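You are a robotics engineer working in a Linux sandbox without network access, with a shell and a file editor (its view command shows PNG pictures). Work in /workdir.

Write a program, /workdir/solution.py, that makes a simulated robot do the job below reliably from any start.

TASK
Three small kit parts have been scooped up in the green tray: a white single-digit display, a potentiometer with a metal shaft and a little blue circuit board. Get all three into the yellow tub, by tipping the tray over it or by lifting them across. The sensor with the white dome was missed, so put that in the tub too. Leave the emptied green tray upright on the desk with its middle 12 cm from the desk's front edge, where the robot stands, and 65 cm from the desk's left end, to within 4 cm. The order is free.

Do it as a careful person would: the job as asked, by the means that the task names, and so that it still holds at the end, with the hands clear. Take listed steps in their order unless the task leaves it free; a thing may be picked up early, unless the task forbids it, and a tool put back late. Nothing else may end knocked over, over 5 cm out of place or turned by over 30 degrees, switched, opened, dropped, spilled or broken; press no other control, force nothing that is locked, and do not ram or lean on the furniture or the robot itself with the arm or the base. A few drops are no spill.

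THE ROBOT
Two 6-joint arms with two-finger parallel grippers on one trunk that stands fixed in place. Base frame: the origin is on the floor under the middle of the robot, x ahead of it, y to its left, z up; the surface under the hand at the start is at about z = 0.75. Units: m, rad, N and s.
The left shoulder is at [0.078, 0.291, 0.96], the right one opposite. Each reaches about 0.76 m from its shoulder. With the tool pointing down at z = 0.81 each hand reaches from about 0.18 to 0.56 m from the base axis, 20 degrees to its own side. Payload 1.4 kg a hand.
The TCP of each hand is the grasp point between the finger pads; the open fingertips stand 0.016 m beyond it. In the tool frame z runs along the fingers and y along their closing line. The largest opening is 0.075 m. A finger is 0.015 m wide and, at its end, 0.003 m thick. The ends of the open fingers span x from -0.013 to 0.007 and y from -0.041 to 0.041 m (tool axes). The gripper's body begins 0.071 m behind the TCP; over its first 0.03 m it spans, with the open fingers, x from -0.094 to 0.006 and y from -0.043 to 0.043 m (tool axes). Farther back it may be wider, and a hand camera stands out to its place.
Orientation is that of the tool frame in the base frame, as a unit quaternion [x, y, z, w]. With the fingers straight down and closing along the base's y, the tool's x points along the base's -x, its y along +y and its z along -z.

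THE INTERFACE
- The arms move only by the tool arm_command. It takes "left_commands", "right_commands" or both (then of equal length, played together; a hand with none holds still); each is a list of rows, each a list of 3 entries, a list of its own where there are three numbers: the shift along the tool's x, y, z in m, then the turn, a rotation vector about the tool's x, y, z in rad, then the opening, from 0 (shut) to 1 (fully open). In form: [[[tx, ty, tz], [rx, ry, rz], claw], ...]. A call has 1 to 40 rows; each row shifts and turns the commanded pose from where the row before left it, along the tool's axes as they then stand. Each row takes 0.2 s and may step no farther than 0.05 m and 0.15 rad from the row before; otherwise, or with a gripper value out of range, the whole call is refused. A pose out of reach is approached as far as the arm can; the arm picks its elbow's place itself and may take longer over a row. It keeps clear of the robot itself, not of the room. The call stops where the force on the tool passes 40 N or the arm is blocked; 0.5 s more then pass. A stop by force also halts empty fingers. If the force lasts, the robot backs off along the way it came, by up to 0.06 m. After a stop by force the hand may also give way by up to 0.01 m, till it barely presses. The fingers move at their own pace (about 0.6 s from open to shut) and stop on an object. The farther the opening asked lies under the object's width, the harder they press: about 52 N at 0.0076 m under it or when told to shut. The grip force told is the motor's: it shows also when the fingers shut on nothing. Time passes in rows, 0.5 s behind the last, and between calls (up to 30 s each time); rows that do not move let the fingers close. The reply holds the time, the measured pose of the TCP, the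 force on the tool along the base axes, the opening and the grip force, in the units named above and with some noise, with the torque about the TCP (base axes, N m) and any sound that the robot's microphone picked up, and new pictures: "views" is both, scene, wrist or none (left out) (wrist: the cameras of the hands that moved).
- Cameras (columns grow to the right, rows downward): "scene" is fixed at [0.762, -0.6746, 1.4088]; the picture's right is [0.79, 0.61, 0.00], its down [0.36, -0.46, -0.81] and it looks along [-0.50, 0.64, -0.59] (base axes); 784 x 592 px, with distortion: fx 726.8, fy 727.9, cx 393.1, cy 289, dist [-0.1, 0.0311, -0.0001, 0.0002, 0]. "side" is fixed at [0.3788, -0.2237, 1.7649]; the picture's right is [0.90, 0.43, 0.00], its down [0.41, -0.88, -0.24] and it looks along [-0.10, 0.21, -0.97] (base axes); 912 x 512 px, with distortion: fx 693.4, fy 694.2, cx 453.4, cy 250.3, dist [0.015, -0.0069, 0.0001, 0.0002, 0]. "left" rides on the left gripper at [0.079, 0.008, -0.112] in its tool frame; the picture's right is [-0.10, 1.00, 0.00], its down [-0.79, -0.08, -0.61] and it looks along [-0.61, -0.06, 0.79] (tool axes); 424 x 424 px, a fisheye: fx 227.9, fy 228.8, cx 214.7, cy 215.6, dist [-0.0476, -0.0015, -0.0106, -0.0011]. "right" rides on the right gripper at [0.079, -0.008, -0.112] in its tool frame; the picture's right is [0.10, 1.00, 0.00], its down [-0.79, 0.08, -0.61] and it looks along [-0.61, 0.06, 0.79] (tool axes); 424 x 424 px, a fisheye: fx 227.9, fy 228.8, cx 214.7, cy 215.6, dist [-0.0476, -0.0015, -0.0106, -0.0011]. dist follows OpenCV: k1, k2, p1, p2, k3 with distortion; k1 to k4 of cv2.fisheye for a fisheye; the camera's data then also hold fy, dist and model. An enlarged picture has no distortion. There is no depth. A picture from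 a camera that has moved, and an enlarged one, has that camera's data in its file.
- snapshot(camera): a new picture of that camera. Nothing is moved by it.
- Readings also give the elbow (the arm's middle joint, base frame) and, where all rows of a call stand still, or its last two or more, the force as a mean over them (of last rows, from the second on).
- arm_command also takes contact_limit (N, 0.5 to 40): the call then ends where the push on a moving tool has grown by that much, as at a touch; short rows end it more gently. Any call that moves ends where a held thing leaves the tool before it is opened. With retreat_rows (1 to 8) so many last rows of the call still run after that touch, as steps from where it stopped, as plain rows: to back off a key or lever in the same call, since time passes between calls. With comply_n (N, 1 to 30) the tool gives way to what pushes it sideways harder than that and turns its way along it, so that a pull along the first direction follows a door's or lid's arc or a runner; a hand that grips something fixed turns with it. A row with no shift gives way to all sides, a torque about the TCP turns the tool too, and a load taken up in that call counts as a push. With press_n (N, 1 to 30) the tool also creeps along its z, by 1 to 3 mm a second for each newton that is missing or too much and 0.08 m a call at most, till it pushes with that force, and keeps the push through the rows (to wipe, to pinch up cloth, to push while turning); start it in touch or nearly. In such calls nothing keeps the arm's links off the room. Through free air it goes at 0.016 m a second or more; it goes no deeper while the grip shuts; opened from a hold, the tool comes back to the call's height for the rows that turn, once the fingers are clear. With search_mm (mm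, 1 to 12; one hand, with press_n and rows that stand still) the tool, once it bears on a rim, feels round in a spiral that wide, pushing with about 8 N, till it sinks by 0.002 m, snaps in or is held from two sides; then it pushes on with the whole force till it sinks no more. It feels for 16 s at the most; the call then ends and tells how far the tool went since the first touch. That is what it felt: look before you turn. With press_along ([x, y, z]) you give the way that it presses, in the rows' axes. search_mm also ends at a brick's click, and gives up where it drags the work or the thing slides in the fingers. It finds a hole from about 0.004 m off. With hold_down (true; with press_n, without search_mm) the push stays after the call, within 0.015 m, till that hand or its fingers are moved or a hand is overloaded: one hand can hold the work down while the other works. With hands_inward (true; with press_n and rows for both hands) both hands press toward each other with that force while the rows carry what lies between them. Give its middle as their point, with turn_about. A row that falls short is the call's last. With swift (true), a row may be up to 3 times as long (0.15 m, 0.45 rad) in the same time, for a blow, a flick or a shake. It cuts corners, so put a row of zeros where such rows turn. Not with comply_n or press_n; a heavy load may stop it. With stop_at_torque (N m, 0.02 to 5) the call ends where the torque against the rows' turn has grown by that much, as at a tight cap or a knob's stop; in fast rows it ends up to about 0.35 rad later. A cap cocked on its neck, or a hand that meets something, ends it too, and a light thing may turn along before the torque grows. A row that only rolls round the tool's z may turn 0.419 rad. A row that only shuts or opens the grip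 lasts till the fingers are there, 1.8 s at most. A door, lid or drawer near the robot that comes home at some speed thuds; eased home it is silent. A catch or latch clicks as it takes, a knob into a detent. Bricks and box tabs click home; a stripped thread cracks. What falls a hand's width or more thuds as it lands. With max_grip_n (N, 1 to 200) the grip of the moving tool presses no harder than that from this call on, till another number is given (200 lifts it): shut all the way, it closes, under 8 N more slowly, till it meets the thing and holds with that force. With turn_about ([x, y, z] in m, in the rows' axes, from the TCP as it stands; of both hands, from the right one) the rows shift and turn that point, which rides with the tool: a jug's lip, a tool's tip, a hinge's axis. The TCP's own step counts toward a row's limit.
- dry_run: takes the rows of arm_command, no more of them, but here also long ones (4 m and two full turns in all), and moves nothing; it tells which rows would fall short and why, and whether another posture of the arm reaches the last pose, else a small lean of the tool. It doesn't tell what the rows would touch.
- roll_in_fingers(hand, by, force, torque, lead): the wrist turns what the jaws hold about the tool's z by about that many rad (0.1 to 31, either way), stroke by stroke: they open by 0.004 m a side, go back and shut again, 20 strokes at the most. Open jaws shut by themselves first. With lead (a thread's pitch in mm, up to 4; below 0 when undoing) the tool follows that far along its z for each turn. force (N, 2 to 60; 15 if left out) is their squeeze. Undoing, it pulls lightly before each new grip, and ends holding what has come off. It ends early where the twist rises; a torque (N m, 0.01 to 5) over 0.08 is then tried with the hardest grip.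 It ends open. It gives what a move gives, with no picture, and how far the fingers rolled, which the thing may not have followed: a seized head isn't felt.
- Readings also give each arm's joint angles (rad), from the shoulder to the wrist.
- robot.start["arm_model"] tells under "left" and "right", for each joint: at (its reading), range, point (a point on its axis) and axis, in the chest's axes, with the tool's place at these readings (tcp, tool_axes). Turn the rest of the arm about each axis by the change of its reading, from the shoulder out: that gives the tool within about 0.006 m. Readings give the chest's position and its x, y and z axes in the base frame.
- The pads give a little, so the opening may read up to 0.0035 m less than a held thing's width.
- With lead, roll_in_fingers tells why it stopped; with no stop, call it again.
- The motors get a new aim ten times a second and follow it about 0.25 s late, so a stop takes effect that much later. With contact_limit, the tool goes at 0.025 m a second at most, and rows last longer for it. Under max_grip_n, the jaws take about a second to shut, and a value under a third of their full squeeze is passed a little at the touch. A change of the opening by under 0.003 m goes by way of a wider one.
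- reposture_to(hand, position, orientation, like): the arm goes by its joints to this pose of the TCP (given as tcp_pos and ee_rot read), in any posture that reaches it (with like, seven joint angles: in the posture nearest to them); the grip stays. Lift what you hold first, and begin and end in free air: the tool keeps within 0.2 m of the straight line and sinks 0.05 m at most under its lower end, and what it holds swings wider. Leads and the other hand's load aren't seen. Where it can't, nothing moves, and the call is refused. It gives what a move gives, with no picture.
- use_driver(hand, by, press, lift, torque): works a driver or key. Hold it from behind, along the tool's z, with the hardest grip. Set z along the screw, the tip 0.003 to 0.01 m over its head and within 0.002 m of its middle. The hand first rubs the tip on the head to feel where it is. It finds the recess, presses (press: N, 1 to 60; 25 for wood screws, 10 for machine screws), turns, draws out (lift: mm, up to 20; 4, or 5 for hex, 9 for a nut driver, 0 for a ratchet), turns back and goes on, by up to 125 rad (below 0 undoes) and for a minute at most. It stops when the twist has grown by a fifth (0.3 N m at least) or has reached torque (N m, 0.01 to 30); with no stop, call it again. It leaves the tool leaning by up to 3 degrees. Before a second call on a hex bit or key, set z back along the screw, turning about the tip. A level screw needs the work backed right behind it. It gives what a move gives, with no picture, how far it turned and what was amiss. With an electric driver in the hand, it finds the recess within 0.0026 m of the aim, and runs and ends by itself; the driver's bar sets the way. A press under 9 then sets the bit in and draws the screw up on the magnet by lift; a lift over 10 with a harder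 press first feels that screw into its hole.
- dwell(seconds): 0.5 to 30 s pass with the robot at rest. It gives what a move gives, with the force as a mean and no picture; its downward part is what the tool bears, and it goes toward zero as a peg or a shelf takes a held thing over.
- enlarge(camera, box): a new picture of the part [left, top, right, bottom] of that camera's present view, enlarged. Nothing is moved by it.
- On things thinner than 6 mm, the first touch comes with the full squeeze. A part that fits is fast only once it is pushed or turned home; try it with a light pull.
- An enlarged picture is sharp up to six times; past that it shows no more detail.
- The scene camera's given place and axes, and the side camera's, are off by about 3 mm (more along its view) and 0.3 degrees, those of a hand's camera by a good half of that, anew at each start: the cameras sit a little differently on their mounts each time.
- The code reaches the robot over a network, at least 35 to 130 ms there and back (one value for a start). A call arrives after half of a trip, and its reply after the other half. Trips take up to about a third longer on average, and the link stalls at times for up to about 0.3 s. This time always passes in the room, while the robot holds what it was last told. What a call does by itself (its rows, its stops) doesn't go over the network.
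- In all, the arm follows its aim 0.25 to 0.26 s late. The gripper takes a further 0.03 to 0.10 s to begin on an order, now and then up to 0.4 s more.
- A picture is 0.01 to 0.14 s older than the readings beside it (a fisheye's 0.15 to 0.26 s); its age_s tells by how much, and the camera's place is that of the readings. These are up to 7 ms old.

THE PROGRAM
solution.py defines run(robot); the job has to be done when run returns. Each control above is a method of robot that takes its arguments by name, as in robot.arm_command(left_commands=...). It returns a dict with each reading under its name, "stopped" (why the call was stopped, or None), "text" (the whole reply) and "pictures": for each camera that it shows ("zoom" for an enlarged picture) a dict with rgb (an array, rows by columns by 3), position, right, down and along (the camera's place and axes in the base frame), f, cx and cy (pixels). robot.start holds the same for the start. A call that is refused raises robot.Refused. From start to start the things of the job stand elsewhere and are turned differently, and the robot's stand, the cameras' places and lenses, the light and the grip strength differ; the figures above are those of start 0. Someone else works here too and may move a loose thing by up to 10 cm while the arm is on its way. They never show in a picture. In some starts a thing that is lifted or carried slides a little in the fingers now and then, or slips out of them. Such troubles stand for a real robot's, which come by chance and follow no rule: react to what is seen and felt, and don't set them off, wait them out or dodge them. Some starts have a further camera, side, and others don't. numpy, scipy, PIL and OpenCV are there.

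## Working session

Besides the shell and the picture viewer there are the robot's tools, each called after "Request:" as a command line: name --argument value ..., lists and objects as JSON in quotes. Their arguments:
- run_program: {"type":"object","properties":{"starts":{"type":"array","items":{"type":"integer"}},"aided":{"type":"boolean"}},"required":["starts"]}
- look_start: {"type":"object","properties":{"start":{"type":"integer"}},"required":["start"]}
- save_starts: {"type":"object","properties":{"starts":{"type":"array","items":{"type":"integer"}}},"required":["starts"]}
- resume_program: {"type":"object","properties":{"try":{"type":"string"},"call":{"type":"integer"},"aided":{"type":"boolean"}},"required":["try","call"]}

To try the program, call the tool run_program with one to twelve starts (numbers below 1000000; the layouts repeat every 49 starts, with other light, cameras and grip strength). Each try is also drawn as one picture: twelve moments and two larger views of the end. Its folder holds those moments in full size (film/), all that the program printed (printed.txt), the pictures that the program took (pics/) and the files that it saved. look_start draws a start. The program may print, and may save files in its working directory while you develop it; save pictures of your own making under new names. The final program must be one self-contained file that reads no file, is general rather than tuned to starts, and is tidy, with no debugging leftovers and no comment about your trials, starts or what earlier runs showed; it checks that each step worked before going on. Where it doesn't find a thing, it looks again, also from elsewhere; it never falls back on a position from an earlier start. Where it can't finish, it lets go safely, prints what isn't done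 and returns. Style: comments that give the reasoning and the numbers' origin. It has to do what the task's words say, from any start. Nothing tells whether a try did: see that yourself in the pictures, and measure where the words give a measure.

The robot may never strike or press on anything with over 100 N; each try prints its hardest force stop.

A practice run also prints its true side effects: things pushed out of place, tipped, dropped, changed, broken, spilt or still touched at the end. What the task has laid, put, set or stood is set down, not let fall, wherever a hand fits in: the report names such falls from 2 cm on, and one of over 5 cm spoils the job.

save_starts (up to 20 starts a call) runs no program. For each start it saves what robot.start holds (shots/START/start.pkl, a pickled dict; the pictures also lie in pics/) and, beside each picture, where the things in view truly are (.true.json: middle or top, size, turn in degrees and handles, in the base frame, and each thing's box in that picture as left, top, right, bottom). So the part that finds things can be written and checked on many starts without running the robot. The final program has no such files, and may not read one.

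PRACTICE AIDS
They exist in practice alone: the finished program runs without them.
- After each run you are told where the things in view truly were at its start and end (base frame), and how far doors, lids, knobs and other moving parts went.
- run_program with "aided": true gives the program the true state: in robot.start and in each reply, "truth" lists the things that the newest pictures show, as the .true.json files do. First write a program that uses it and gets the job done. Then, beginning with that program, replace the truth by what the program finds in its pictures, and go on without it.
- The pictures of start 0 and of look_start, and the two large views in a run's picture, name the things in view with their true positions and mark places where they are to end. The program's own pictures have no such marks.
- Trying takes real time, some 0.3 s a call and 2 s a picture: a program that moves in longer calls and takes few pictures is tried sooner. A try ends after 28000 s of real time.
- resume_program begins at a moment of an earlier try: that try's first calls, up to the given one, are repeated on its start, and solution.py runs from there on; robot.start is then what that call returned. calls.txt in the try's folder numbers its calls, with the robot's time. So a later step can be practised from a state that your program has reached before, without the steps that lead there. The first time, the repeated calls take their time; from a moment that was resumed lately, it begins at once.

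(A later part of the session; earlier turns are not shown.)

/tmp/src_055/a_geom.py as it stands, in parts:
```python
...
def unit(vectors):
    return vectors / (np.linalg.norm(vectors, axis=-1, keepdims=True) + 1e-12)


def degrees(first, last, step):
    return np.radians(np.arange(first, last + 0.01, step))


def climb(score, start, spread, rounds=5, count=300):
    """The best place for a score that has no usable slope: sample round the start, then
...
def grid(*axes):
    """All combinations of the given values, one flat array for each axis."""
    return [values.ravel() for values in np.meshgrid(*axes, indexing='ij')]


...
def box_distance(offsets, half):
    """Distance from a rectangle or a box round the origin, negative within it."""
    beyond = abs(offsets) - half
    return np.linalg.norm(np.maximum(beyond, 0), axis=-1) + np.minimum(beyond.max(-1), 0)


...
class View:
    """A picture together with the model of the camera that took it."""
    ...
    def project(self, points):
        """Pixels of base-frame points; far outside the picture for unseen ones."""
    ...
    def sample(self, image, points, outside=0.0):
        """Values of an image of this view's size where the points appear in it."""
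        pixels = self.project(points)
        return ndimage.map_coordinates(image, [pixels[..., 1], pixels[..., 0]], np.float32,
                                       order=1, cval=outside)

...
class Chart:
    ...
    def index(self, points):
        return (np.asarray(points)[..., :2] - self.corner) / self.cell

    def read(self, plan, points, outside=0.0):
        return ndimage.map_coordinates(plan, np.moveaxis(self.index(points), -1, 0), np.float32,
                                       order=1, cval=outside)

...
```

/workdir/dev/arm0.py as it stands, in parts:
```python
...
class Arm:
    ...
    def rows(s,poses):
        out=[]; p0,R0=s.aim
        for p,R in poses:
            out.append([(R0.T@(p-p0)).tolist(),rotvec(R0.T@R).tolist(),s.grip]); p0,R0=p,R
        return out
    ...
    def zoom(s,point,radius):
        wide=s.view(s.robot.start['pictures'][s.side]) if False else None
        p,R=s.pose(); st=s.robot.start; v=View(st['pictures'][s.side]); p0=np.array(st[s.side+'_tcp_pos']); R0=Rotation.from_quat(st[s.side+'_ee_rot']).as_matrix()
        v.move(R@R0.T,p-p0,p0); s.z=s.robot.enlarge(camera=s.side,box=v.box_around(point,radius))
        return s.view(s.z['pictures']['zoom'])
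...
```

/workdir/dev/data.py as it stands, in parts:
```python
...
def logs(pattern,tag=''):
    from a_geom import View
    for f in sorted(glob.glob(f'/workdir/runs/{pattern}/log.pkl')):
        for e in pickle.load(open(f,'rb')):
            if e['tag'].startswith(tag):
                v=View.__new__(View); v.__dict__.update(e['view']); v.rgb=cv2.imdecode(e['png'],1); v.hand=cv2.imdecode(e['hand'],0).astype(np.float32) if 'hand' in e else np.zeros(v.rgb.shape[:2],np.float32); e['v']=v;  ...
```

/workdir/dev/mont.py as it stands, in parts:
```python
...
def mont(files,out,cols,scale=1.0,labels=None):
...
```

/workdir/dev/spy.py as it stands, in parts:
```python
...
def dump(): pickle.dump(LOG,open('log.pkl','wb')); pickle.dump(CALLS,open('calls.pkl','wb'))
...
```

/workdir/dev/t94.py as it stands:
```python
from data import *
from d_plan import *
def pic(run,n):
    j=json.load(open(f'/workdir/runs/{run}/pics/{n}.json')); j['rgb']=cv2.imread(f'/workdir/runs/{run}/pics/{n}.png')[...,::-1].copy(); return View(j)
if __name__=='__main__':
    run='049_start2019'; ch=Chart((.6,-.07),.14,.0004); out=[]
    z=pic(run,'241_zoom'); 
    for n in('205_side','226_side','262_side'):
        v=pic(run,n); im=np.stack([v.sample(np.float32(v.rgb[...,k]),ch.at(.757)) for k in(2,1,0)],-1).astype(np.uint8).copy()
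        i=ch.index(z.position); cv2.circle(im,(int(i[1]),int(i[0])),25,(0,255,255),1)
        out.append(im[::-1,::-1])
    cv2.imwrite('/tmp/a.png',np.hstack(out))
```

Request:
resume_program --try "055_start3036" --call 197 --aided true

```text
start 3036: the program ran to its end; ended at 325 s after 2 calls; force stops 0; side effects: motion sensor is still touched; picture: runs/056_start3036/film.png
truly, at the start (base frame, m): motion sensor middle [0.719, -0.057, 0.764], turned -34.0 degrees; spent cell tub top [0.384, -0.038, 0.752], turned 51.0 degrees; motor driver board middle [0.537, 0.15, 0.76], turned -90.0 degrees; single-digit display middle [0.475, 0.147, 0.759], turned -90.0 degrees; potentiometer middle [0.506, 0.155, 0.762], turned -90.0 degrees; parts tray middle [0.492, 0.16, 0.763], turned 0.0 degrees; desk middle [0.75, -0.15, 0.375], turned -90.0 degrees; spent cell tub middle [0.384, -0.038, 0.775], turned 51.0 degrees; left kit box clip middle [0.657, 0.311, 0.766], turned to 80.0 degrees (shut 0.0, open 80.0); fan rig switch middle [0.599, -0.62, 0.779], slid to 0.0 (shut 0.0, open 0.008); sleeved remote control middle [0.62, -0.294, 0.756], turned -168.0 degrees; kit box lid middle [0.692, 0.214, 0.772], turned to 186.0 degrees (shut 0.0, open 186.0); fresh alkaline cell middle [0.657, -0.44, 0.761], turned -90.0 degrees; jumper wire middle [0.634, 0.021, 0.755], turned 0.0 degrees; jumper wire middle [0.638, 0.024, 0.755], turned 0.0 degrees; fresh alkaline cell middle [0.674, -0.44, 0.761], turned -90.0 degrees
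truly, at the end (base frame, m): motion sensor middle [0.718, -0.056, 0.764], turned -34.0 degrees; spent cell tub top [0.384, -0.038, 0.752], turned 51.0 degrees; motor driver board middle [0.387, -0.043, 0.758], turned -130.0 degrees; single-digit display middle [0.368, -0.022, 0.758], turned -130.0 degrees; potentiometer middle [0.395, -0.02, 0.762], turned -101.0 degrees; parts tray middle [0.403, 0.147, 0.762], turned 1.0 degrees; desk middle [0.75, -0.15, 0.375], turned -90.0 degrees; contact spring middle [0.757, -0.076, 0.761], slid to -0.0 (shut 0.0, open 0.008); jumper wire middle [0.726, 0.004, 0.756], turned 0.0 degrees; contact spring middle [0.785, -0.044, 0.761], slid to -0.0 (shut 0.0, open 0.008); contact spring middle [0.771, -0.103, 0.761], slid to -0.0 (shut 0.0, open 0.008); black battery lead middle [0.737, -0.13, 0.755]; red battery lead middle [0.74, -0.132, 0.755]; battery holder middle [0.785, -0.087, 0.76], turned 28.0 degrees; sealed controller board pack middle [0.636, -0.06, 0.76], turned 0.0 degrees; ultrasonic sensor middle [0.646, -0.109, 0.759], turned -105.0 degrees
truly, parts that move: left kit box clip turns from 0 (shut) to 80 (open) degrees: 80 at the start, 80 to 80 on the way, 80 at the end; fan rig switch slides from 0 (shut) to 8 (open) mm: 0 at the start, 0 to 0 on the way, 0 at the end; kit box lid turns from 0 (shut) to 186 (open) degrees: 186 at the start, 186 to 186 on the way, 186 at the end; contact spring slides from 0 (shut) to 8 (open) mm: -0 at the start, -0 to -0 on the way, -0 at the end
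{'right_tcp_pos': [0.7167, -0.0543, 0.7699], 'right_ee_rot': [-0.496, 0.731, 0.07, 0.463], 'right_contact_force': [3.4, 0.3, 1.1], 'right_mean force': [1.83, -0.07, 0.53], 'right_ft_torque': [-0.06, 0.1, 0.01], 'right_width': 0.0257, 'right_gripper_force': 16.5, 'right_elbow': [0.328, -0.213, 0.9931]} None
[{'name': 'motion sensor', 'centre': [0.718, -0.056, 0.764], 'size': [0.025, 0.032, 0.024], 'yaw': -34.0, 'tilt': 0, 'foot_top_z': [0.752, 0.776]}]
```

Request:
resume_program --try "055_start3036" --call 198 --aided true

```text
start 3036: the program ran to its end; ended at 326 s after 2 calls; force stops 0; side effects: motion sensor is still touched; picture: runs/057_start3036/film.png
truly, at the start (base frame, m): motion sensor middle [0.719, -0.057, 0.764], turned -34.0 degrees; spent cell tub top [0.384, -0.038, 0.752], turned 51.0 degrees; motor driver board middle [0.537, 0.15, 0.76], turned -90.0 degrees; single-digit display middle [0.475, 0.147, 0.759], turned -90.0 degrees; potentiometer middle [0.506, 0.155, 0.762], turned -90.0 degrees; parts tray middle [0.492, 0.16, 0.763], turned 0.0 degrees; desk middle [0.75, -0.15, 0.375], turned -90.0 degrees; spent cell tub middle [0.384, -0.038, 0.775], turned 51.0 degrees; left kit box clip middle [0.657, 0.311, 0.766], turned to 80.0 degrees (shut 0.0, open 80.0); fan rig switch middle [0.599, -0.62, 0.779], slid to 0.0 (shut 0.0, open 0.008); sleeved remote control middle [0.62, -0.294, 0.756], turned -168.0 degrees; kit box lid middle [0.692, 0.214, 0.772], turned to 186.0 degrees (shut 0.0, open 186.0); fresh alkaline cell middle [0.657, -0.44, 0.761], turned -90.0 degrees; jumper wire middle [0.634, 0.021, 0.755], turned 0.0 degrees; jumper wire middle [0.638, 0.024, 0.755], turned 0.0 degrees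; fresh alkaline cell middle [0.674, -0.44, 0.761], turned -90.0 degrees
truly, at the end (base frame, m): motion sensor middle [0.713, -0.063, 0.782], turned -35.0 degrees; spent cell tub top [0.384, -0.038, 0.752], turned 51.0 degrees; motor driver board middle [0.387, -0.043, 0.758], turned -130.0 degrees; single-digit display middle [0.368, -0.022, 0.758], turned -130.0 degrees; potentiometer middle [0.395, -0.02, 0.762], turned -101.0 degrees; parts tray middle [0.403, 0.147, 0.762], turned 1.0 degrees; desk middle [0.75, -0.15, 0.375], turned -90.0 degrees; contact spring middle [0.757, -0.076, 0.761], slid to -0.0 (shut 0.0, open 0.008); black battery lead middle [0.737, -0.13, 0.755]; jumper wire middle [0.726, 0.004, 0.756], turned 0.0 degrees; contact spring middle [0.771, -0.103, 0.761], slid to -0.0 (shut 0.0, open 0.008); sealed controller board pack middle [0.636, -0.06, 0.76], turned 0.0 degrees; red battery lead middle [0.74, -0.132, 0.755]; ultrasonic sensor middle [0.646, -0.109, 0.759], turned -105.0 degrees; contact spring middle [0.785, -0.044, 0.761], slid to -0.0 (shut 0.0, open 0.008); battery holder middle [0.785, -0.087, 0.76], turned 28.0 degrees
truly, parts that move: left kit box clip turns from 0 (shut) to 80 (open) degrees: 80 at the start, 80 to 80 on the way, 80 at the end; fan rig switch slides from 0 (shut) to 8 (open) mm: 0 at the start, 0 to 0 on the way, 0 at the end; kit box lid turns from 0 (shut) to 186 (open) degrees: 186 at the start, 186 to 186 on the way, 186 at the end; contact spring slides from 0 (shut) to 8 (open) mm: -0 at the start, -0 to -0 on the way, -0 at the end
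{'right_tcp_pos': [0.7126, -0.0646, 0.7888], 'right_ee_rot': [-0.494, 0.731, 0.068, 0.466], 'right_contact_force': [14.8, 3.9, -3.7], 'right_ft_torque': [0.03, 0.08, -0.02], 'right_width': 0.0257, 'right_gripper_force': 16.4, 'right_elbow': [0.324, -0.218, 1.0228]} None
[{'name': 'motion sensor', 'centre': [0.713, -0.063, 0.782], 'size': [0.025, 0.032, 0.024], 'yaw': -35.0, 'tilt': 0, 'foot_top_z': [0.77, 0.794]}]
```

```bash
cd /workdir; ls runs/056_start3036/pics runs/057_start3036/pics | tail -30; python - <<'E'
import glob,cv2,numpy as np
ims=[]
for r in('056','057'):
    f=sorted(glob.glob(f'runs/{r}_start3036/pics/*zoom.png'))[-1]; i=cv2.imread(f)[::-1,::-1]; ims.append(cv2.resize(np.uint8(255*(i/255)**.6),(700,700)))
cv2.imwrite('/tmp/a.png',np.hstack(ims))
E
```

```text
runs/056_start3036/pics:
232_right.json
232_right.png
233_zoom.json
233_zoom.png

runs/057_start3036/pics:
234_right.json
234_right.png
235_zoom.json
235_zoom.png
```

View /tmp/a.png

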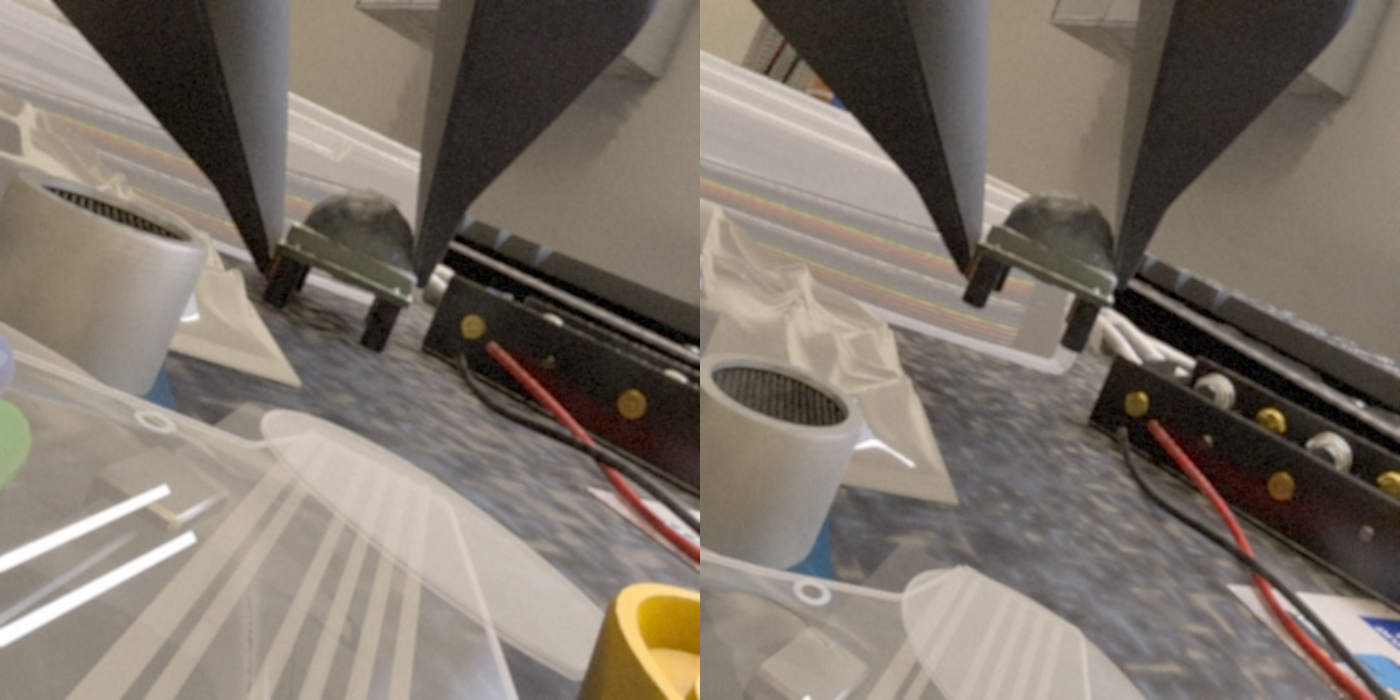

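```bash
cd /workdir/dev; python -c "import numpy,scipy,cv2;print(numpy.__version__,scipy.__version__,cv2.__version__)"; for f in ../runs/*/printed.txt; do d=$(dirname $f); if [ ! -f $d/notes.txt ] && [ -s $f ]; then echo "$(basename $d): $(grep -v '^Done' $f | head -3 | cut -c1-130 | tr '\n' '|')"; fi; done | tail -32; grep -l "left the tool" ../runs/*/notes.txt | wc -l;  grep -H "TROUBLE.*left the tool" ../runs/*/notes.txt | cut -c1-170 | tail -20
```

```text
2.3.5 1.16.1 4.12.0
005_start0: left t=0.8 cmd [0.2911 0.1644 0.9913] err [0.1 0.1 0. ] rot [-0.   -0.    0.11] F [1.4, -0.5, 0.5] w 0.075 q [0.461, 0.131, 0.0, 1|left t=1.6 cmd [0.2911 0.1644 0.9913] err [0.1 0.1 0. ] rot [-0.   -0.    0.11] F [-0.3, 0.8, -0.4] w 0.075 q [0.461, 0.131, 0.0, |left t=2.4 cmd [0.2911 0.1644 0.9913] err [0.1 0.1 0. ] rot [-0.   -0.    0.11] F [0.4, -0.1, 0.8] w 0.075 q [0.461, 0.131, 0.0, 1|
005_start7: left t=0.8 cmd [0.302  0.1416 0.9904] err [0.1 0.2 0. ] rot [ 0.   -0.    0.11] F [-0.3, -0.3, -0.1] w 0.0749 q [0.508, 0.22, 0.0,|left t=1.6 cmd [0.302  0.1416 0.9904] err [0.1 0.2 0. ] rot [ 0.   -0.    0.11] F [-0.6, 1.1, -0.2] w 0.0749 q [0.508, 0.22, 0.0, |left t=2.5 cmd [0.302  0.1416 0.9904] err [0.1 0.2 0. ] rot [ 0.   -0.    0.11] F [1.6, -0.2, 0.3] w 0.0749 q [0.508, 0.22, 0.0, 1|
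006_start0: 0.17105993408534004 1.1361814839370867|left t=3.6 cmd [ 0.5  -0.02  1.02] err [1.  0.7 6.4] rot [-0.56 -0.31  0.43] F [-0.8, -0.2, 2.2] w 0.0294 q [0.628, 0.251, 0.0, 1.|0.17105993408534004 1.1361814839370867|
007_start0: rimfit tray 0.98|learn left [-1.63 -0.7   6.24] [-2.6  1.2 -3.8] -> [-0.9 -0.2  0.1 -1.4 -1.   5.3] [-6.9  5.  -3.6]|rimfit tub 0.86|
008_start14: OFF [-0.0598 -0.0664 -0.127 ] time: 0.8|left_tcp_pos: [0.2402, 0.3136, 0.8731]|left_ee_rot: [0.135, 0.933, 0.054, 0.329]|
008_start8: rimfit tub 0.99|learn right [-1.3  -2.64  2.28] [ 1.1 -2.2 -1.1] -> [ 0.5 -0.1 -0.  -0.6  2.6 -2.1] [-4.2 -1.5 -1.8]|rimfit tray 1.0|
022_start3: time: 315.5|left_tcp_pos: [0.2218, 0.4842, 0.9551]|left_ee_rot: [-0.422, 0.887, 0.084, 0.166]|
023_start3: right_tcp_pos: [0.6788, -0.109, 0.7838]|right_ee_rot: [-0.441, 0.802, 0.178, 0.362]|right_contact_force: [12.9, 1.8, 1.4]|
024_start28: every row is in reach ['stopped', 'text', 'every row is in reach', 'truth', 'pictures']|every row is in reach ['stopped', 'text', 'every row is in reach', 'truth', 'pictures']|right 900 259.8614618778229|
036_start988: 0.0301 [0.7088, -0.0173, 0.7773]|0.0298 [0.7096, -0.0167, 0.7782]|0.0211 [0.711, -0.0162, 0.7781]|
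039_start2: 
039_start4: 
049_start2009: 
049_start2019: Trouble in take_sensor: the fingers met something on their way in|
049_start2033: 
049_start2047: 
049_start2052: 
049_start2071: 
055_start3004: 
055_start3008: 
055_start3010: 
055_start3011: 
055_start3016: 
055_start3019: 
055_start3022: 
055_start3023: 
055_start3029: Trouble in deliver: the left arm was stopped: stopped in row 14 (left hand): the held thing left the tool; the commanded pose is n|
055_start3031: 
055_start3033: 
055_start3036: Trouble in take_sensor: the right arm was stopped: stopped in row 3 (right hand): the held thing left the tool; the commanded pose|Trouble in take_sensor: the sensor is not where it seemed to be|Trouble in fetch_sensor: the right hand did not come into line|
056_start3036: {'right_tcp_pos': [0.7167, -0.0543, 0.7699], 'right_ee_rot': [-0.496, 0.731, 0.07, 0.463], 'right_contact_force': [3.4, 0.3, 1.1],|[{'name': 'motion sensor', 'centre': [0.718, -0.056, 0.764], 'size': [0.025, 0.032, 0.024], 'yaw': -34.0, 'tilt': 0, 'foot_top_z':|
057_start3036: {'right_tcp_pos': [0.7126, -0.0646, 0.7888], 'right_ee_rot': [-0.494, 0.731, 0.068, 0.466], 'right_contact_force': [14.8, 3.9, -3.|[{'name': 'motion sensor', 'centre': [0.713, -0.063, 0.782], 'size': [0.025, 0.032, 0.024], 'yaw': -35.0, 'tilt': 0, 'foot_top_z':|
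18
../runs/010_start8/notes.txt:261.7 #152 TROUBLE the right arm was stopped: stopped in row 4 (right hand): the held thing left the tool; the commanded pose is now the meas
../runs/014_start1/notes.txt:115.0 #69 TROUBLE the right arm was stopped: stopped in row 22 (right hand): the held thing left the tool; the commanded pose is now the meas
../runs/014_start23/notes.txt: 77.1 #52 TROUBLE the right arm was stopped: stopped in row 22 (right hand): the held thing left the tool; the commanded pose is now the mea
../runs/027_start26/notes.txt: 75.2 #42 TROUBLE take_sensor the right arm was stopped: stopped in row 8 (right hand): the held thing left the tool; the commanded pose is 
../runs/046_start11/notes.txt: 83.6 #48 TROUBLE deliver the right arm was stopped: stopped in row 4 (right hand): the held thing left the tool; the commanded pose is now 
../runs/046_start23/notes.txt:112.2 #62 TROUBLE deliver the right arm was stopped: stopped in row 11 (right hand): the held thing left the tool; the commanded pose is now
```

```bash
cd /workdir/dev; cat > t100.py <<'E'
# dataset of tumbled sensor pictures
from t94 import *
import os
def dataset():
    D=[]
    for n in sorted(int(f.split('_')[0]) for f in os.listdir('/workdir/runs/055_start3036/pics') if f.endswith('zoom.png')):
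        if n<240 or n>420: continue
        v=pic('055_start3036',f'{n}_zoom'); c=np.array([.726,-.052,.763]); p=v.project(c)
        if (p>.15*v.size).all() and (p<.85*v.size).all(): D.append((f'3036/{n}',v,c,None))
    for e in logs('0[1-5]*'):
        t=e['T'].get('motion sensor')
        if not t or abs(t.get('tilt',0))<15 or not e['tag'].startswith(('zoom','sensor')): continue
        v=e['v']; p=v.project(t['c'])
        if t['c'][2]<.785 and (p>.2*v.size).all() and (p<.8*v.size).all() and np.linalg.norm((t['c']-e['T']['spent cell tub']['c'])[:2])>.04 and not any(np.array_equal(v.position,d[1].position) for d in D[-3:]): D.append((e['run'][:3]+e['run'][9:]+'/%d'%e['n'],v,t['c'],t))
    return D
if __name__=='__main__':
    D=dataset(); pickle.dump([(n,{k:x for k,x in v.__dict__.items()},c,t) for n,v,c,t in D],open('/tmp/tumbled.pkl','wb')); print(len(D))
    ims=[]
    for n,v,c,t in D[:60]:
        s=unit(c-v.position); l=unit(np.cross(s,UP)); d=np.cross(s,l); a=np.linspace(-.035,.035,150); P=c+a[:,None,None]*d+a[None,:,None]*l
        ims.append(np.stack([v.sample(np.float32(v.rgb[...,k]),P) for k in(2,1,0)],-1).astype(np.uint8).copy())
    mont(ims,'/tmp/a.png',10,1.0,[d[0] for d in D[:60]])
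E
python t100.py
```

```text
53
```

View /tmp/a.png

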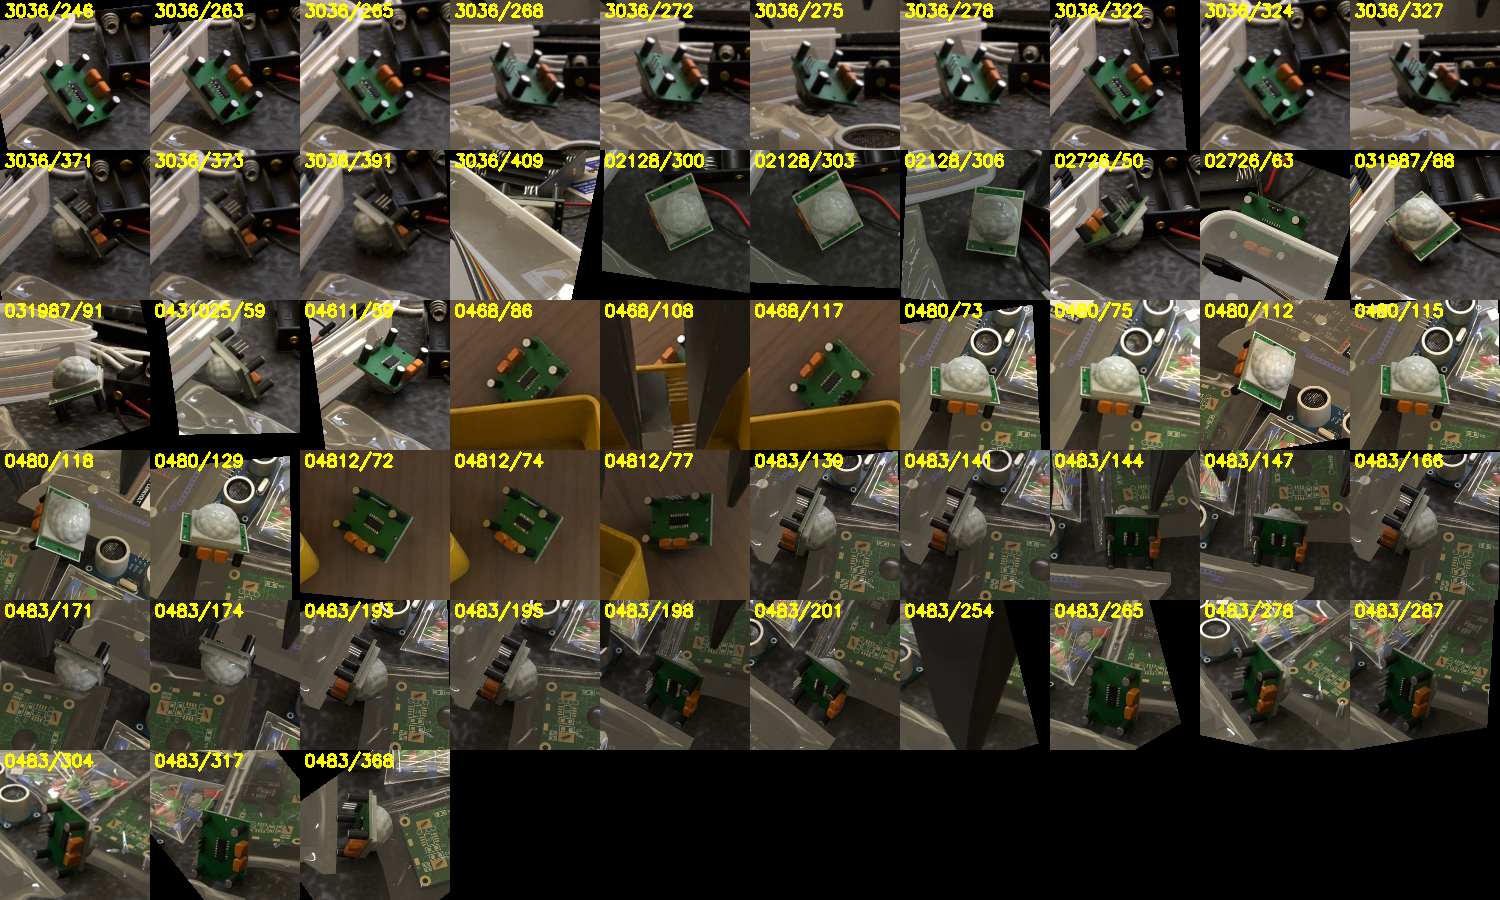

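```bash
cd /workdir/dev; cat > t101.py <<'E'
from t94 import *
import time
def load():
    D=[]
    for n,d,c,t in pickle.load(open('/tmp/tumbled.pkl','rb')):
        v=View.__new__(View); v.__dict__.update(d); D.append((n,v,c,t))
    return D
S=Sensor
def voxels():
    steps=np.arange(-0.0165,0.017,0.001)
    points=np.stack(grid(steps,steps,steps+.0002),-1); x,y,z=points.T
    def block(middle,half): return box_distance(points-middle,np.array(half))<=0
    GREEN,WHITE,ORANGE,BLACK=1,2,3,4
    colours=np.select([block([0,0,-.0008],[*S.BOARD,.0009]),
        block([0,0,S.PLINTH_TOP/2],[S.PLINTH+.0002,S.PLINTH+.0002,S.PLINTH_TOP/2])|((z>0)&(np.linalg.norm(points-S.DOME_MIDDLE*UP,axis=1)<S.DOME)),
        block([-.0115,0,-.005],[.002,.0065,.0032]),
        ((np.hypot(abs(x)-S.STANCE[0],abs(y)-S.STANCE[1])<S.FOOT+.0002)&(-S.FEET<z)&(z<0))|block([0.001,0,-.0025],[.002,.0045,.001])|block([.0095,0,-.003],[.0012,.004,.0015])],[1,2,3,4])
    solid=(colours>0).reshape((len(steps),)*3); skin=(solid&~ndimage.binary_erosion(solid)).ravel()
    return points[skin],colours[skin]
P,C=voxels(); CELL=.0015; H=14; N=2*H+1
def render(turns,shifts=0):
    pts=P@np.swapaxes(turns,1,2)+shifts
    cells=np.clip(np.round(pts[...,:2]/CELL).astype(int)+H,0,N-1)
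    flat=(np.arange(len(turns))[:,None]*N+cells[...,1])*N+cells[...,0]
    im=np.full(len(turns)*N*N,8000); np.minimum.at(im,flat.ravel(),(np.int64(pts[...,2]*1e4+500)*8+C).ravel())
    return (im%8).reshape(-1,N*N)
def frame(v,c):
    s=unit(c-v.position); l=unit(np.cross(s,UP)); return np.array([l,np.cross(s,l),s])
def evidence(v):
    k=v.colours; ramp=lambda x,a,b:np.clip((x-a)/(b-a),0,1)
    green=ramp(-k.red,.2,.55)*(k.light>14); orange=ramp(k.red,.42,.6)*ramp(-k.blue,.3,.5)*(k.light>20)
    white=k.grey*ramp(k.light,35,70); black=ramp(-k.light,-45,-22)*(1-green)
    return [0*green,3*green-.8,1.6*white-.8,4*orange-1,1.2*black-.5]
T=Rotation.random(3000,random_state=0).as_matrix()
def fit(v,c,radius):
    F=frame(v,c); E=evidence(v); n=int(radius/CELL)
    a=np.arange(-H-n,H+n+1)*CELL; plane=c+a[:,None,None]*F[1]+a[None,:,None]*F[0]
    maps=np.array([v.sample(cv2.GaussianBlur(np.float32(e),(0,0),.0006*v.focal[0]/np.linalg.norm(c-v.position)),plane) for e in E])
    global B
    win=np.lib.stride_tricks.sliding_window_view(maps[1:],(N,N),(1,2)).transpose(1,2,0,3,4).reshape((2*n+1)**2,-1)
    sc=B@win.T; best=[]
    for t in np.argsort(-sc.max(1))[:4]:
        i,j=np.unravel_index(sc[t].argmax(),(2*n+1,)*2); m=maps[:,i:i+N,j:j+N].reshape(5,-1)
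        def score(rows):
            im=render(rot(rows[:,:3])@T[t],np.c_[rows[:,3:],0*rows[:,0]][:,None]); return m[im,np.arange(N*N)].sum(1)
        row,val=climb(score,np.zeros(5),np.diag([.12,.12,.12,.001,.001]),4,120)
        R=rot(row[:3])@T[t]; im=render(R[None],np.r_[row[3:],0])[0]; top=np.array([0,2.2,.8,3,.7])[im].sum()
        best.append((val,val/top,c+((j-n)*CELL+row[3])*F[0]+((i-n)*CELL+row[4])*F[1],F.T@R))
    return max(best,key=lambda b:b[0])
t0=time.time(); im=np.vstack([render(x) for x in np.array_split(T,10)]); B=np.float32(im[:,None]==np.arange(1,5)[:,None]).reshape(len(T),-1)
PAL=np.array([(90,0,90),(0,200,0),(255,255,255),(0,130,255),(0,0,0)],np.uint8)
def show(v,c,r):
    F=frame(v,r[2]); a=np.linspace(-H-.5,H+.5,90)*CELL; Q=r[2]+a[:,None,None]*F[1]+a[None,:,None]*F[0]
    A=np.stack([v.sample(np.float32(v.rgb[...,k]),Q) for k in(2,1,0)],-1); A=np.uint8(255*(A/255)**.7)
    return np.hstack([A,cv2.resize(PAL[render((F@r[3])[None])[0].reshape(N,N)],(90,90),interpolation=0)])
if __name__=='__main__':
    print(len(P),time.time()-t0); ims=[];lab=[]; rng=np.random.default_rng(0)
    for n,v,c,t in load():
        t0=time.time(); r=fit(v,c+rng.normal(0,.006,3)*[1,1,0],.03); F=frame(v,c); ims.append(show(v,c,r))
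        lab.append('%d %.2f %d/%s'%(r[0],r[1],np.degrees(np.arccos(r[3][2,2])),t and t.get('tilt')))
    print(time.time()-t0); mont(ims,'/tmp/a.png',8,1.0,lab)
E
python t101.py
```

```text
2498 0.42354369163513184
0.4192178249359131
```

View /tmp/a.png

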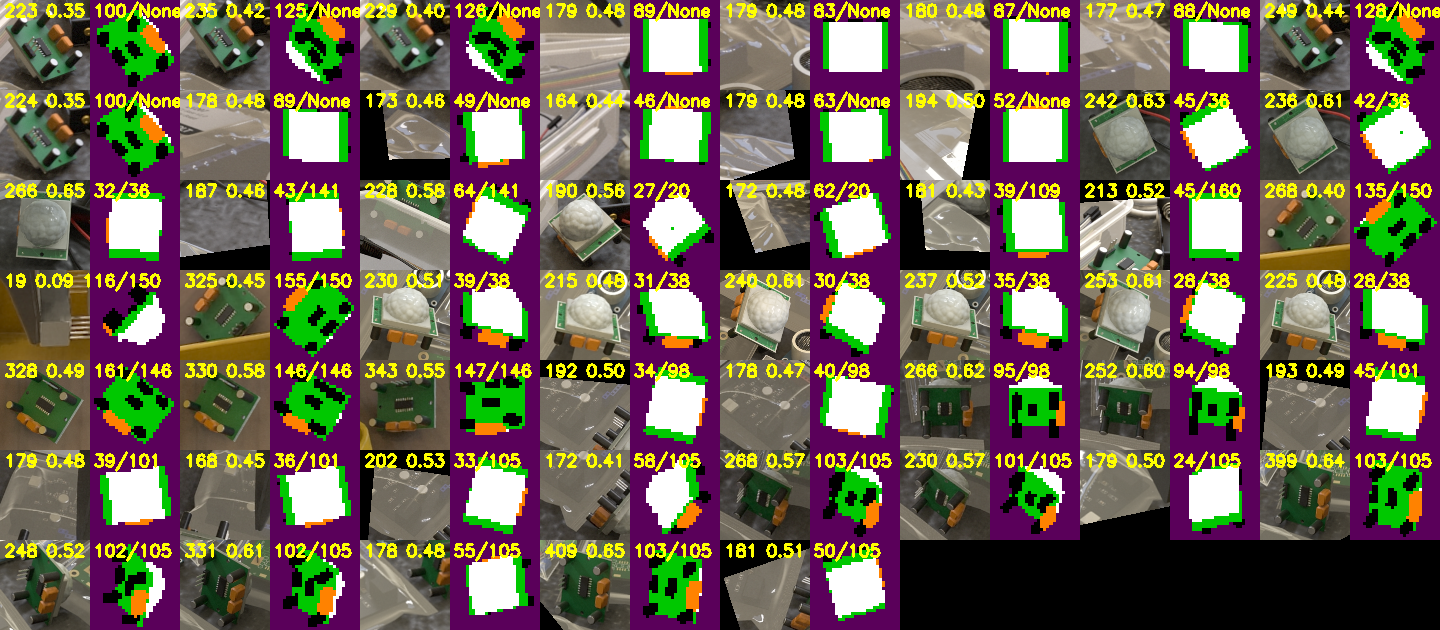

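```bash
cd /workdir/dev; python - <<'E'
s=open('t101.py').read()
a=s.index('def evidence'); b=s.index('T=Rotation')
s=s[:a]+'''def evidence(v,plane):
    k=v.colours; ramp=lambda x,a,b:np.clip((x-a)/(b-a),0,1)
    green=ramp(-k.red,.18,.45)*(k.light>12); orange=ramp(k.red,.40,.55)*ramp(-k.blue,.25,.45)*(k.light>16)
    white=k.grey*ramp(k.light,28,45); black=ramp(-k.light,-45,-25)*(1-green)*(1-orange)
    out=[]
    for m,p in zip((green,white,orange,black),(.75,.85,.65,.65)):
        m=v.sample(np.float32(m),plane); m=cv2.resize(m,None,fx=1/3,fy=1/3,interpolation=cv2.INTER_AREA)
        s=np.clip(cv2.blur(m,(41,41)),.04,p)
        out.append(m*np.log(p/s)+(1-m)*np.log((1-p)/(1-s)))
    return np.array([0*m]+out)
'''+s[b:]
s=s.replace("F=frame(v,c); E=evidence(v);","F=frame(v,c);").replace("a=np.arange(-H-n,H+n+1)*CELL; plane","a=np.arange(-3*(H+n)-1,3*(H+n)+2)*CELL/3; plane")
a=s.index('    maps=np.array'); b=s.index('    global B'); s=s[:a]+'    maps=evidence(v,plane)\n'+s[b:]
s=s.replace("top=np.array([0,2.2,.8,3,.7])[im].sum()","top=(im>0).sum()")
open('t101.py','w').write(s)
E
python t101.py
```

```text
2498 0.31138110160827637
0.36629676818847656
```

View /tmp/a.png

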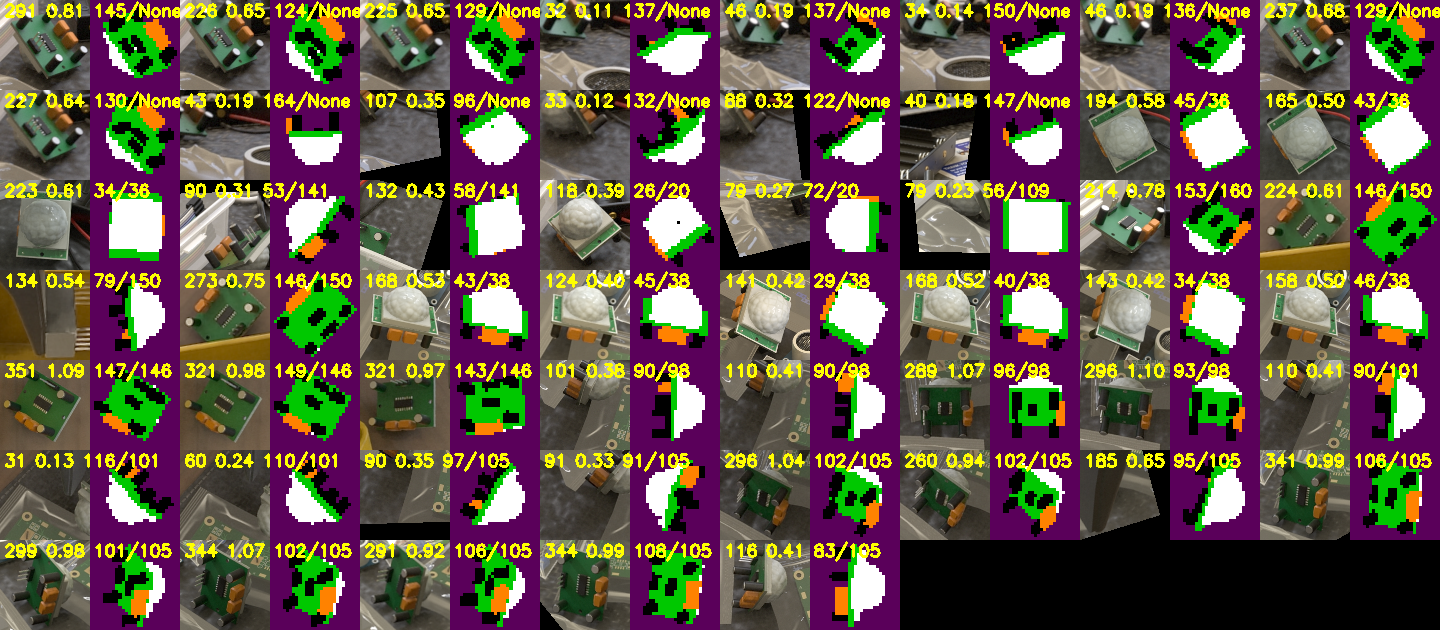

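```bash
cd /workdir/dev; cat > t101.py <<'E'
from t94 import *
import time
def load():
    D=[]
    for n,d,c,t in pickle.load(open('/tmp/tumbled.pkl','rb')):
        v=View.__new__(View); v.__dict__.update(d); D.append((n,v,c,t))
    return D
S=Sensor
def voxels():
    steps=np.arange(-0.0165,0.017,0.001)
    points=np.stack(grid(steps-.0002,steps-.0002,steps+.0002),-1); x,y,z=points.T
    def block(middle,half): return box_distance(points-middle,np.array(half))<=0
    colours=np.select([block([0,0,-.0008],[*S.BOARD,.0009]),
        block([0,0,S.PLINTH_TOP/2],[S.PLINTH,S.PLINTH,S.PLINTH_TOP/2])|((z>0)&(np.linalg.norm(points-S.DOME_MIDDLE*UP,axis=1)<S.DOME-.0003)),
        block([-.0112,0,-.005],[.002,.0063,.003]),
        ((np.hypot(abs(x)-S.STANCE[0],abs(y)-S.STANCE[1])<S.FOOT-.0002)&(-S.FEET<z)&(z<0))|block([0.001,0,-.0025],[.002,.0045,.001])|block([.0095,0,-.003],[.0012,.004,.0015])],[1,2,3,4])
    solid=(colours>0).reshape((len(steps),)*3); skin=(solid&~ndimage.binary_erosion(solid)).ravel()
    return points[skin],colours[skin]
P,C=voxels(); CELL=.00125; H=18; N=2*H+1; WE=1.0
def render(turns,shifts=0):
    pts=P@np.swapaxes(turns,1,2)+shifts
    cells=np.clip(np.round(pts[...,:2]/CELL).astype(int)+H,0,N-1)
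    flat=(np.arange(len(turns))[:,None]*N+cells[...,1])*N+cells[...,0]
    im=np.full(len(turns)*N*N,8000); np.minimum.at(im,flat.ravel(),(np.int64(pts[...,2]*1e4+500)*8+C).ravel())
    return (im%8).reshape(-1,N,N)
def grain(im,sigma,least):
    g=sum(k*ndimage.gaussian_filter(np.float32(im),sigma,o,axes=(-2,-1),truncate=2.5) for k,o in((1,(0,1)),(1j,(1,0))))
    g=g**2/(abs(g)**2+least**2); return [g.real,g.imag]
def features(im): return np.stack([im==k for k in(1,2,3,4)]+grain(np.array([0,1.,2.,2.,1.])[im]-(im==4)*2,.7,.3),1).astype(np.float32).reshape(len(im),-1)
def frame(v,c):
    s=unit(c-v.position); l=unit(np.cross(s,UP)); return np.array([l,np.cross(s,l),s])
def evidence(v,plane):
    k=v.colours; ramp=lambda x,a,b:np.clip((x-a)/(b-a),0,1)
    green=ramp(-k.red,.15,.40)*(k.light>12); orange=ramp(k.red,.40,.55)*ramp(-k.blue,.25,.45)*(k.light>16)
    white=k.grey*ramp(k.light,28,45); black=ramp(-k.light,-45,-25)*(1-green)*(1-orange)
    out=[]; small=lambda m:cv2.resize(m,None,fx=1/3,fy=1/3,interpolation=cv2.INTER_AREA)
    for m,p in zip((green,white,orange,black),(.7,.8,.6,.6)):
        m=small(v.sample(np.float32(m),plane)); s=np.clip(cv2.blur(m,(49,49)),.04,p)
        out.append(m*np.log(p/s)+(1-m)*np.log((1-p)/(1-s)))
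    for g in grain(v.sample(k.shade,plane,np.nan),1.2,.04): out.append(WE*small(np.nan_to_num(g)))
    return np.float32(out)
T=Rotation.random(3000,random_state=0).as_matrix()
def fit(v,c,radius):
    F=frame(v,c); n=int(radius/CELL)
    a=np.arange(-3*(H+n)-1,3*(H+n)+2)*CELL/3; plane=c+a[:,None,None]*F[1]+a[None,:,None]*F[0]
    maps=evidence(v,plane)
    win=np.lib.stride_tricks.sliding_window_view(maps,(N,N),(1,2)).transpose(1,2,0,3,4)
    sc=B@win.reshape((2*n+1)**2,-1).T; best=[]
    for t in np.argsort(-sc.max(1))[:4]:
        i,j=np.unravel_index(sc[t].argmax(),(2*n+1,)*2); m=win[i,j].ravel()
        def score(rows): return features(render(rot(rows[:,:3])@T[t],np.c_[rows[:,3:],0*rows[:,0]][:,None]))@m
        row,val=climb(score,np.zeros(5),np.diag([.12,.12,.12,.001,.001]),4,120)
        R=rot(row[:3])@T[t]
        best.append((val,0,c+((j-n)*CELL+row[3])*F[0]+((i-n)*CELL+row[4])*F[1],F.T@R))
    return max(best,key=lambda b:b[0])
t0=time.time(); B=np.vstack([features(render(x)) for x in np.array_split(T,10)])
PAL=np.array([(90,0,90),(0,200,0),(255,255,255),(0,130,255),(0,0,0)],np.uint8)
def show(v,c,r):
    F=frame(v,r[2]); a=np.linspace(-H-.5,H+.5,90)*CELL; Q=r[2]+a[:,None,None]*F[1]+a[None,:,None]*F[0]
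    A=np.stack([v.sample(np.float32(v.rgb[...,k]),Q) for k in(2,1,0)],-1); A=np.uint8(255*(A/255)**.7)
    return np.hstack([A,cv2.resize(PAL[render((F@r[3])[None])[0]],(90,90),interpolation=0)])
if __name__=='__main__':
    WE=float(sys.argv[1]); print(len(P),time.time()-t0); ims=[];lab=[]; rng=np.random.default_rng(0)
    for n,v,c,t in load():
        t0=time.time(); r=fit(v,c+rng.normal(0,.006,3)*[1,1,0],.03); F=frame(v,c); ims.append(show(v,c,r))
        lab.append('%d %d/%s'%(r[0],np.degrees(np.arccos(r[3][2,2])),t and t.get('tilt')))
    print(time.time()-t0); mont(ims,'/tmp/a.png',8,1.0,lab)
E
python t101.py 2.0
```

```text
2366 0.552283763885498
0.76277756690979/workdir/dev/t101.py:28: RuntimeWarning: invalid value encountered in divide
  g=g**2/(abs(g)**2+least**2); return [g.real,g.imag]
```

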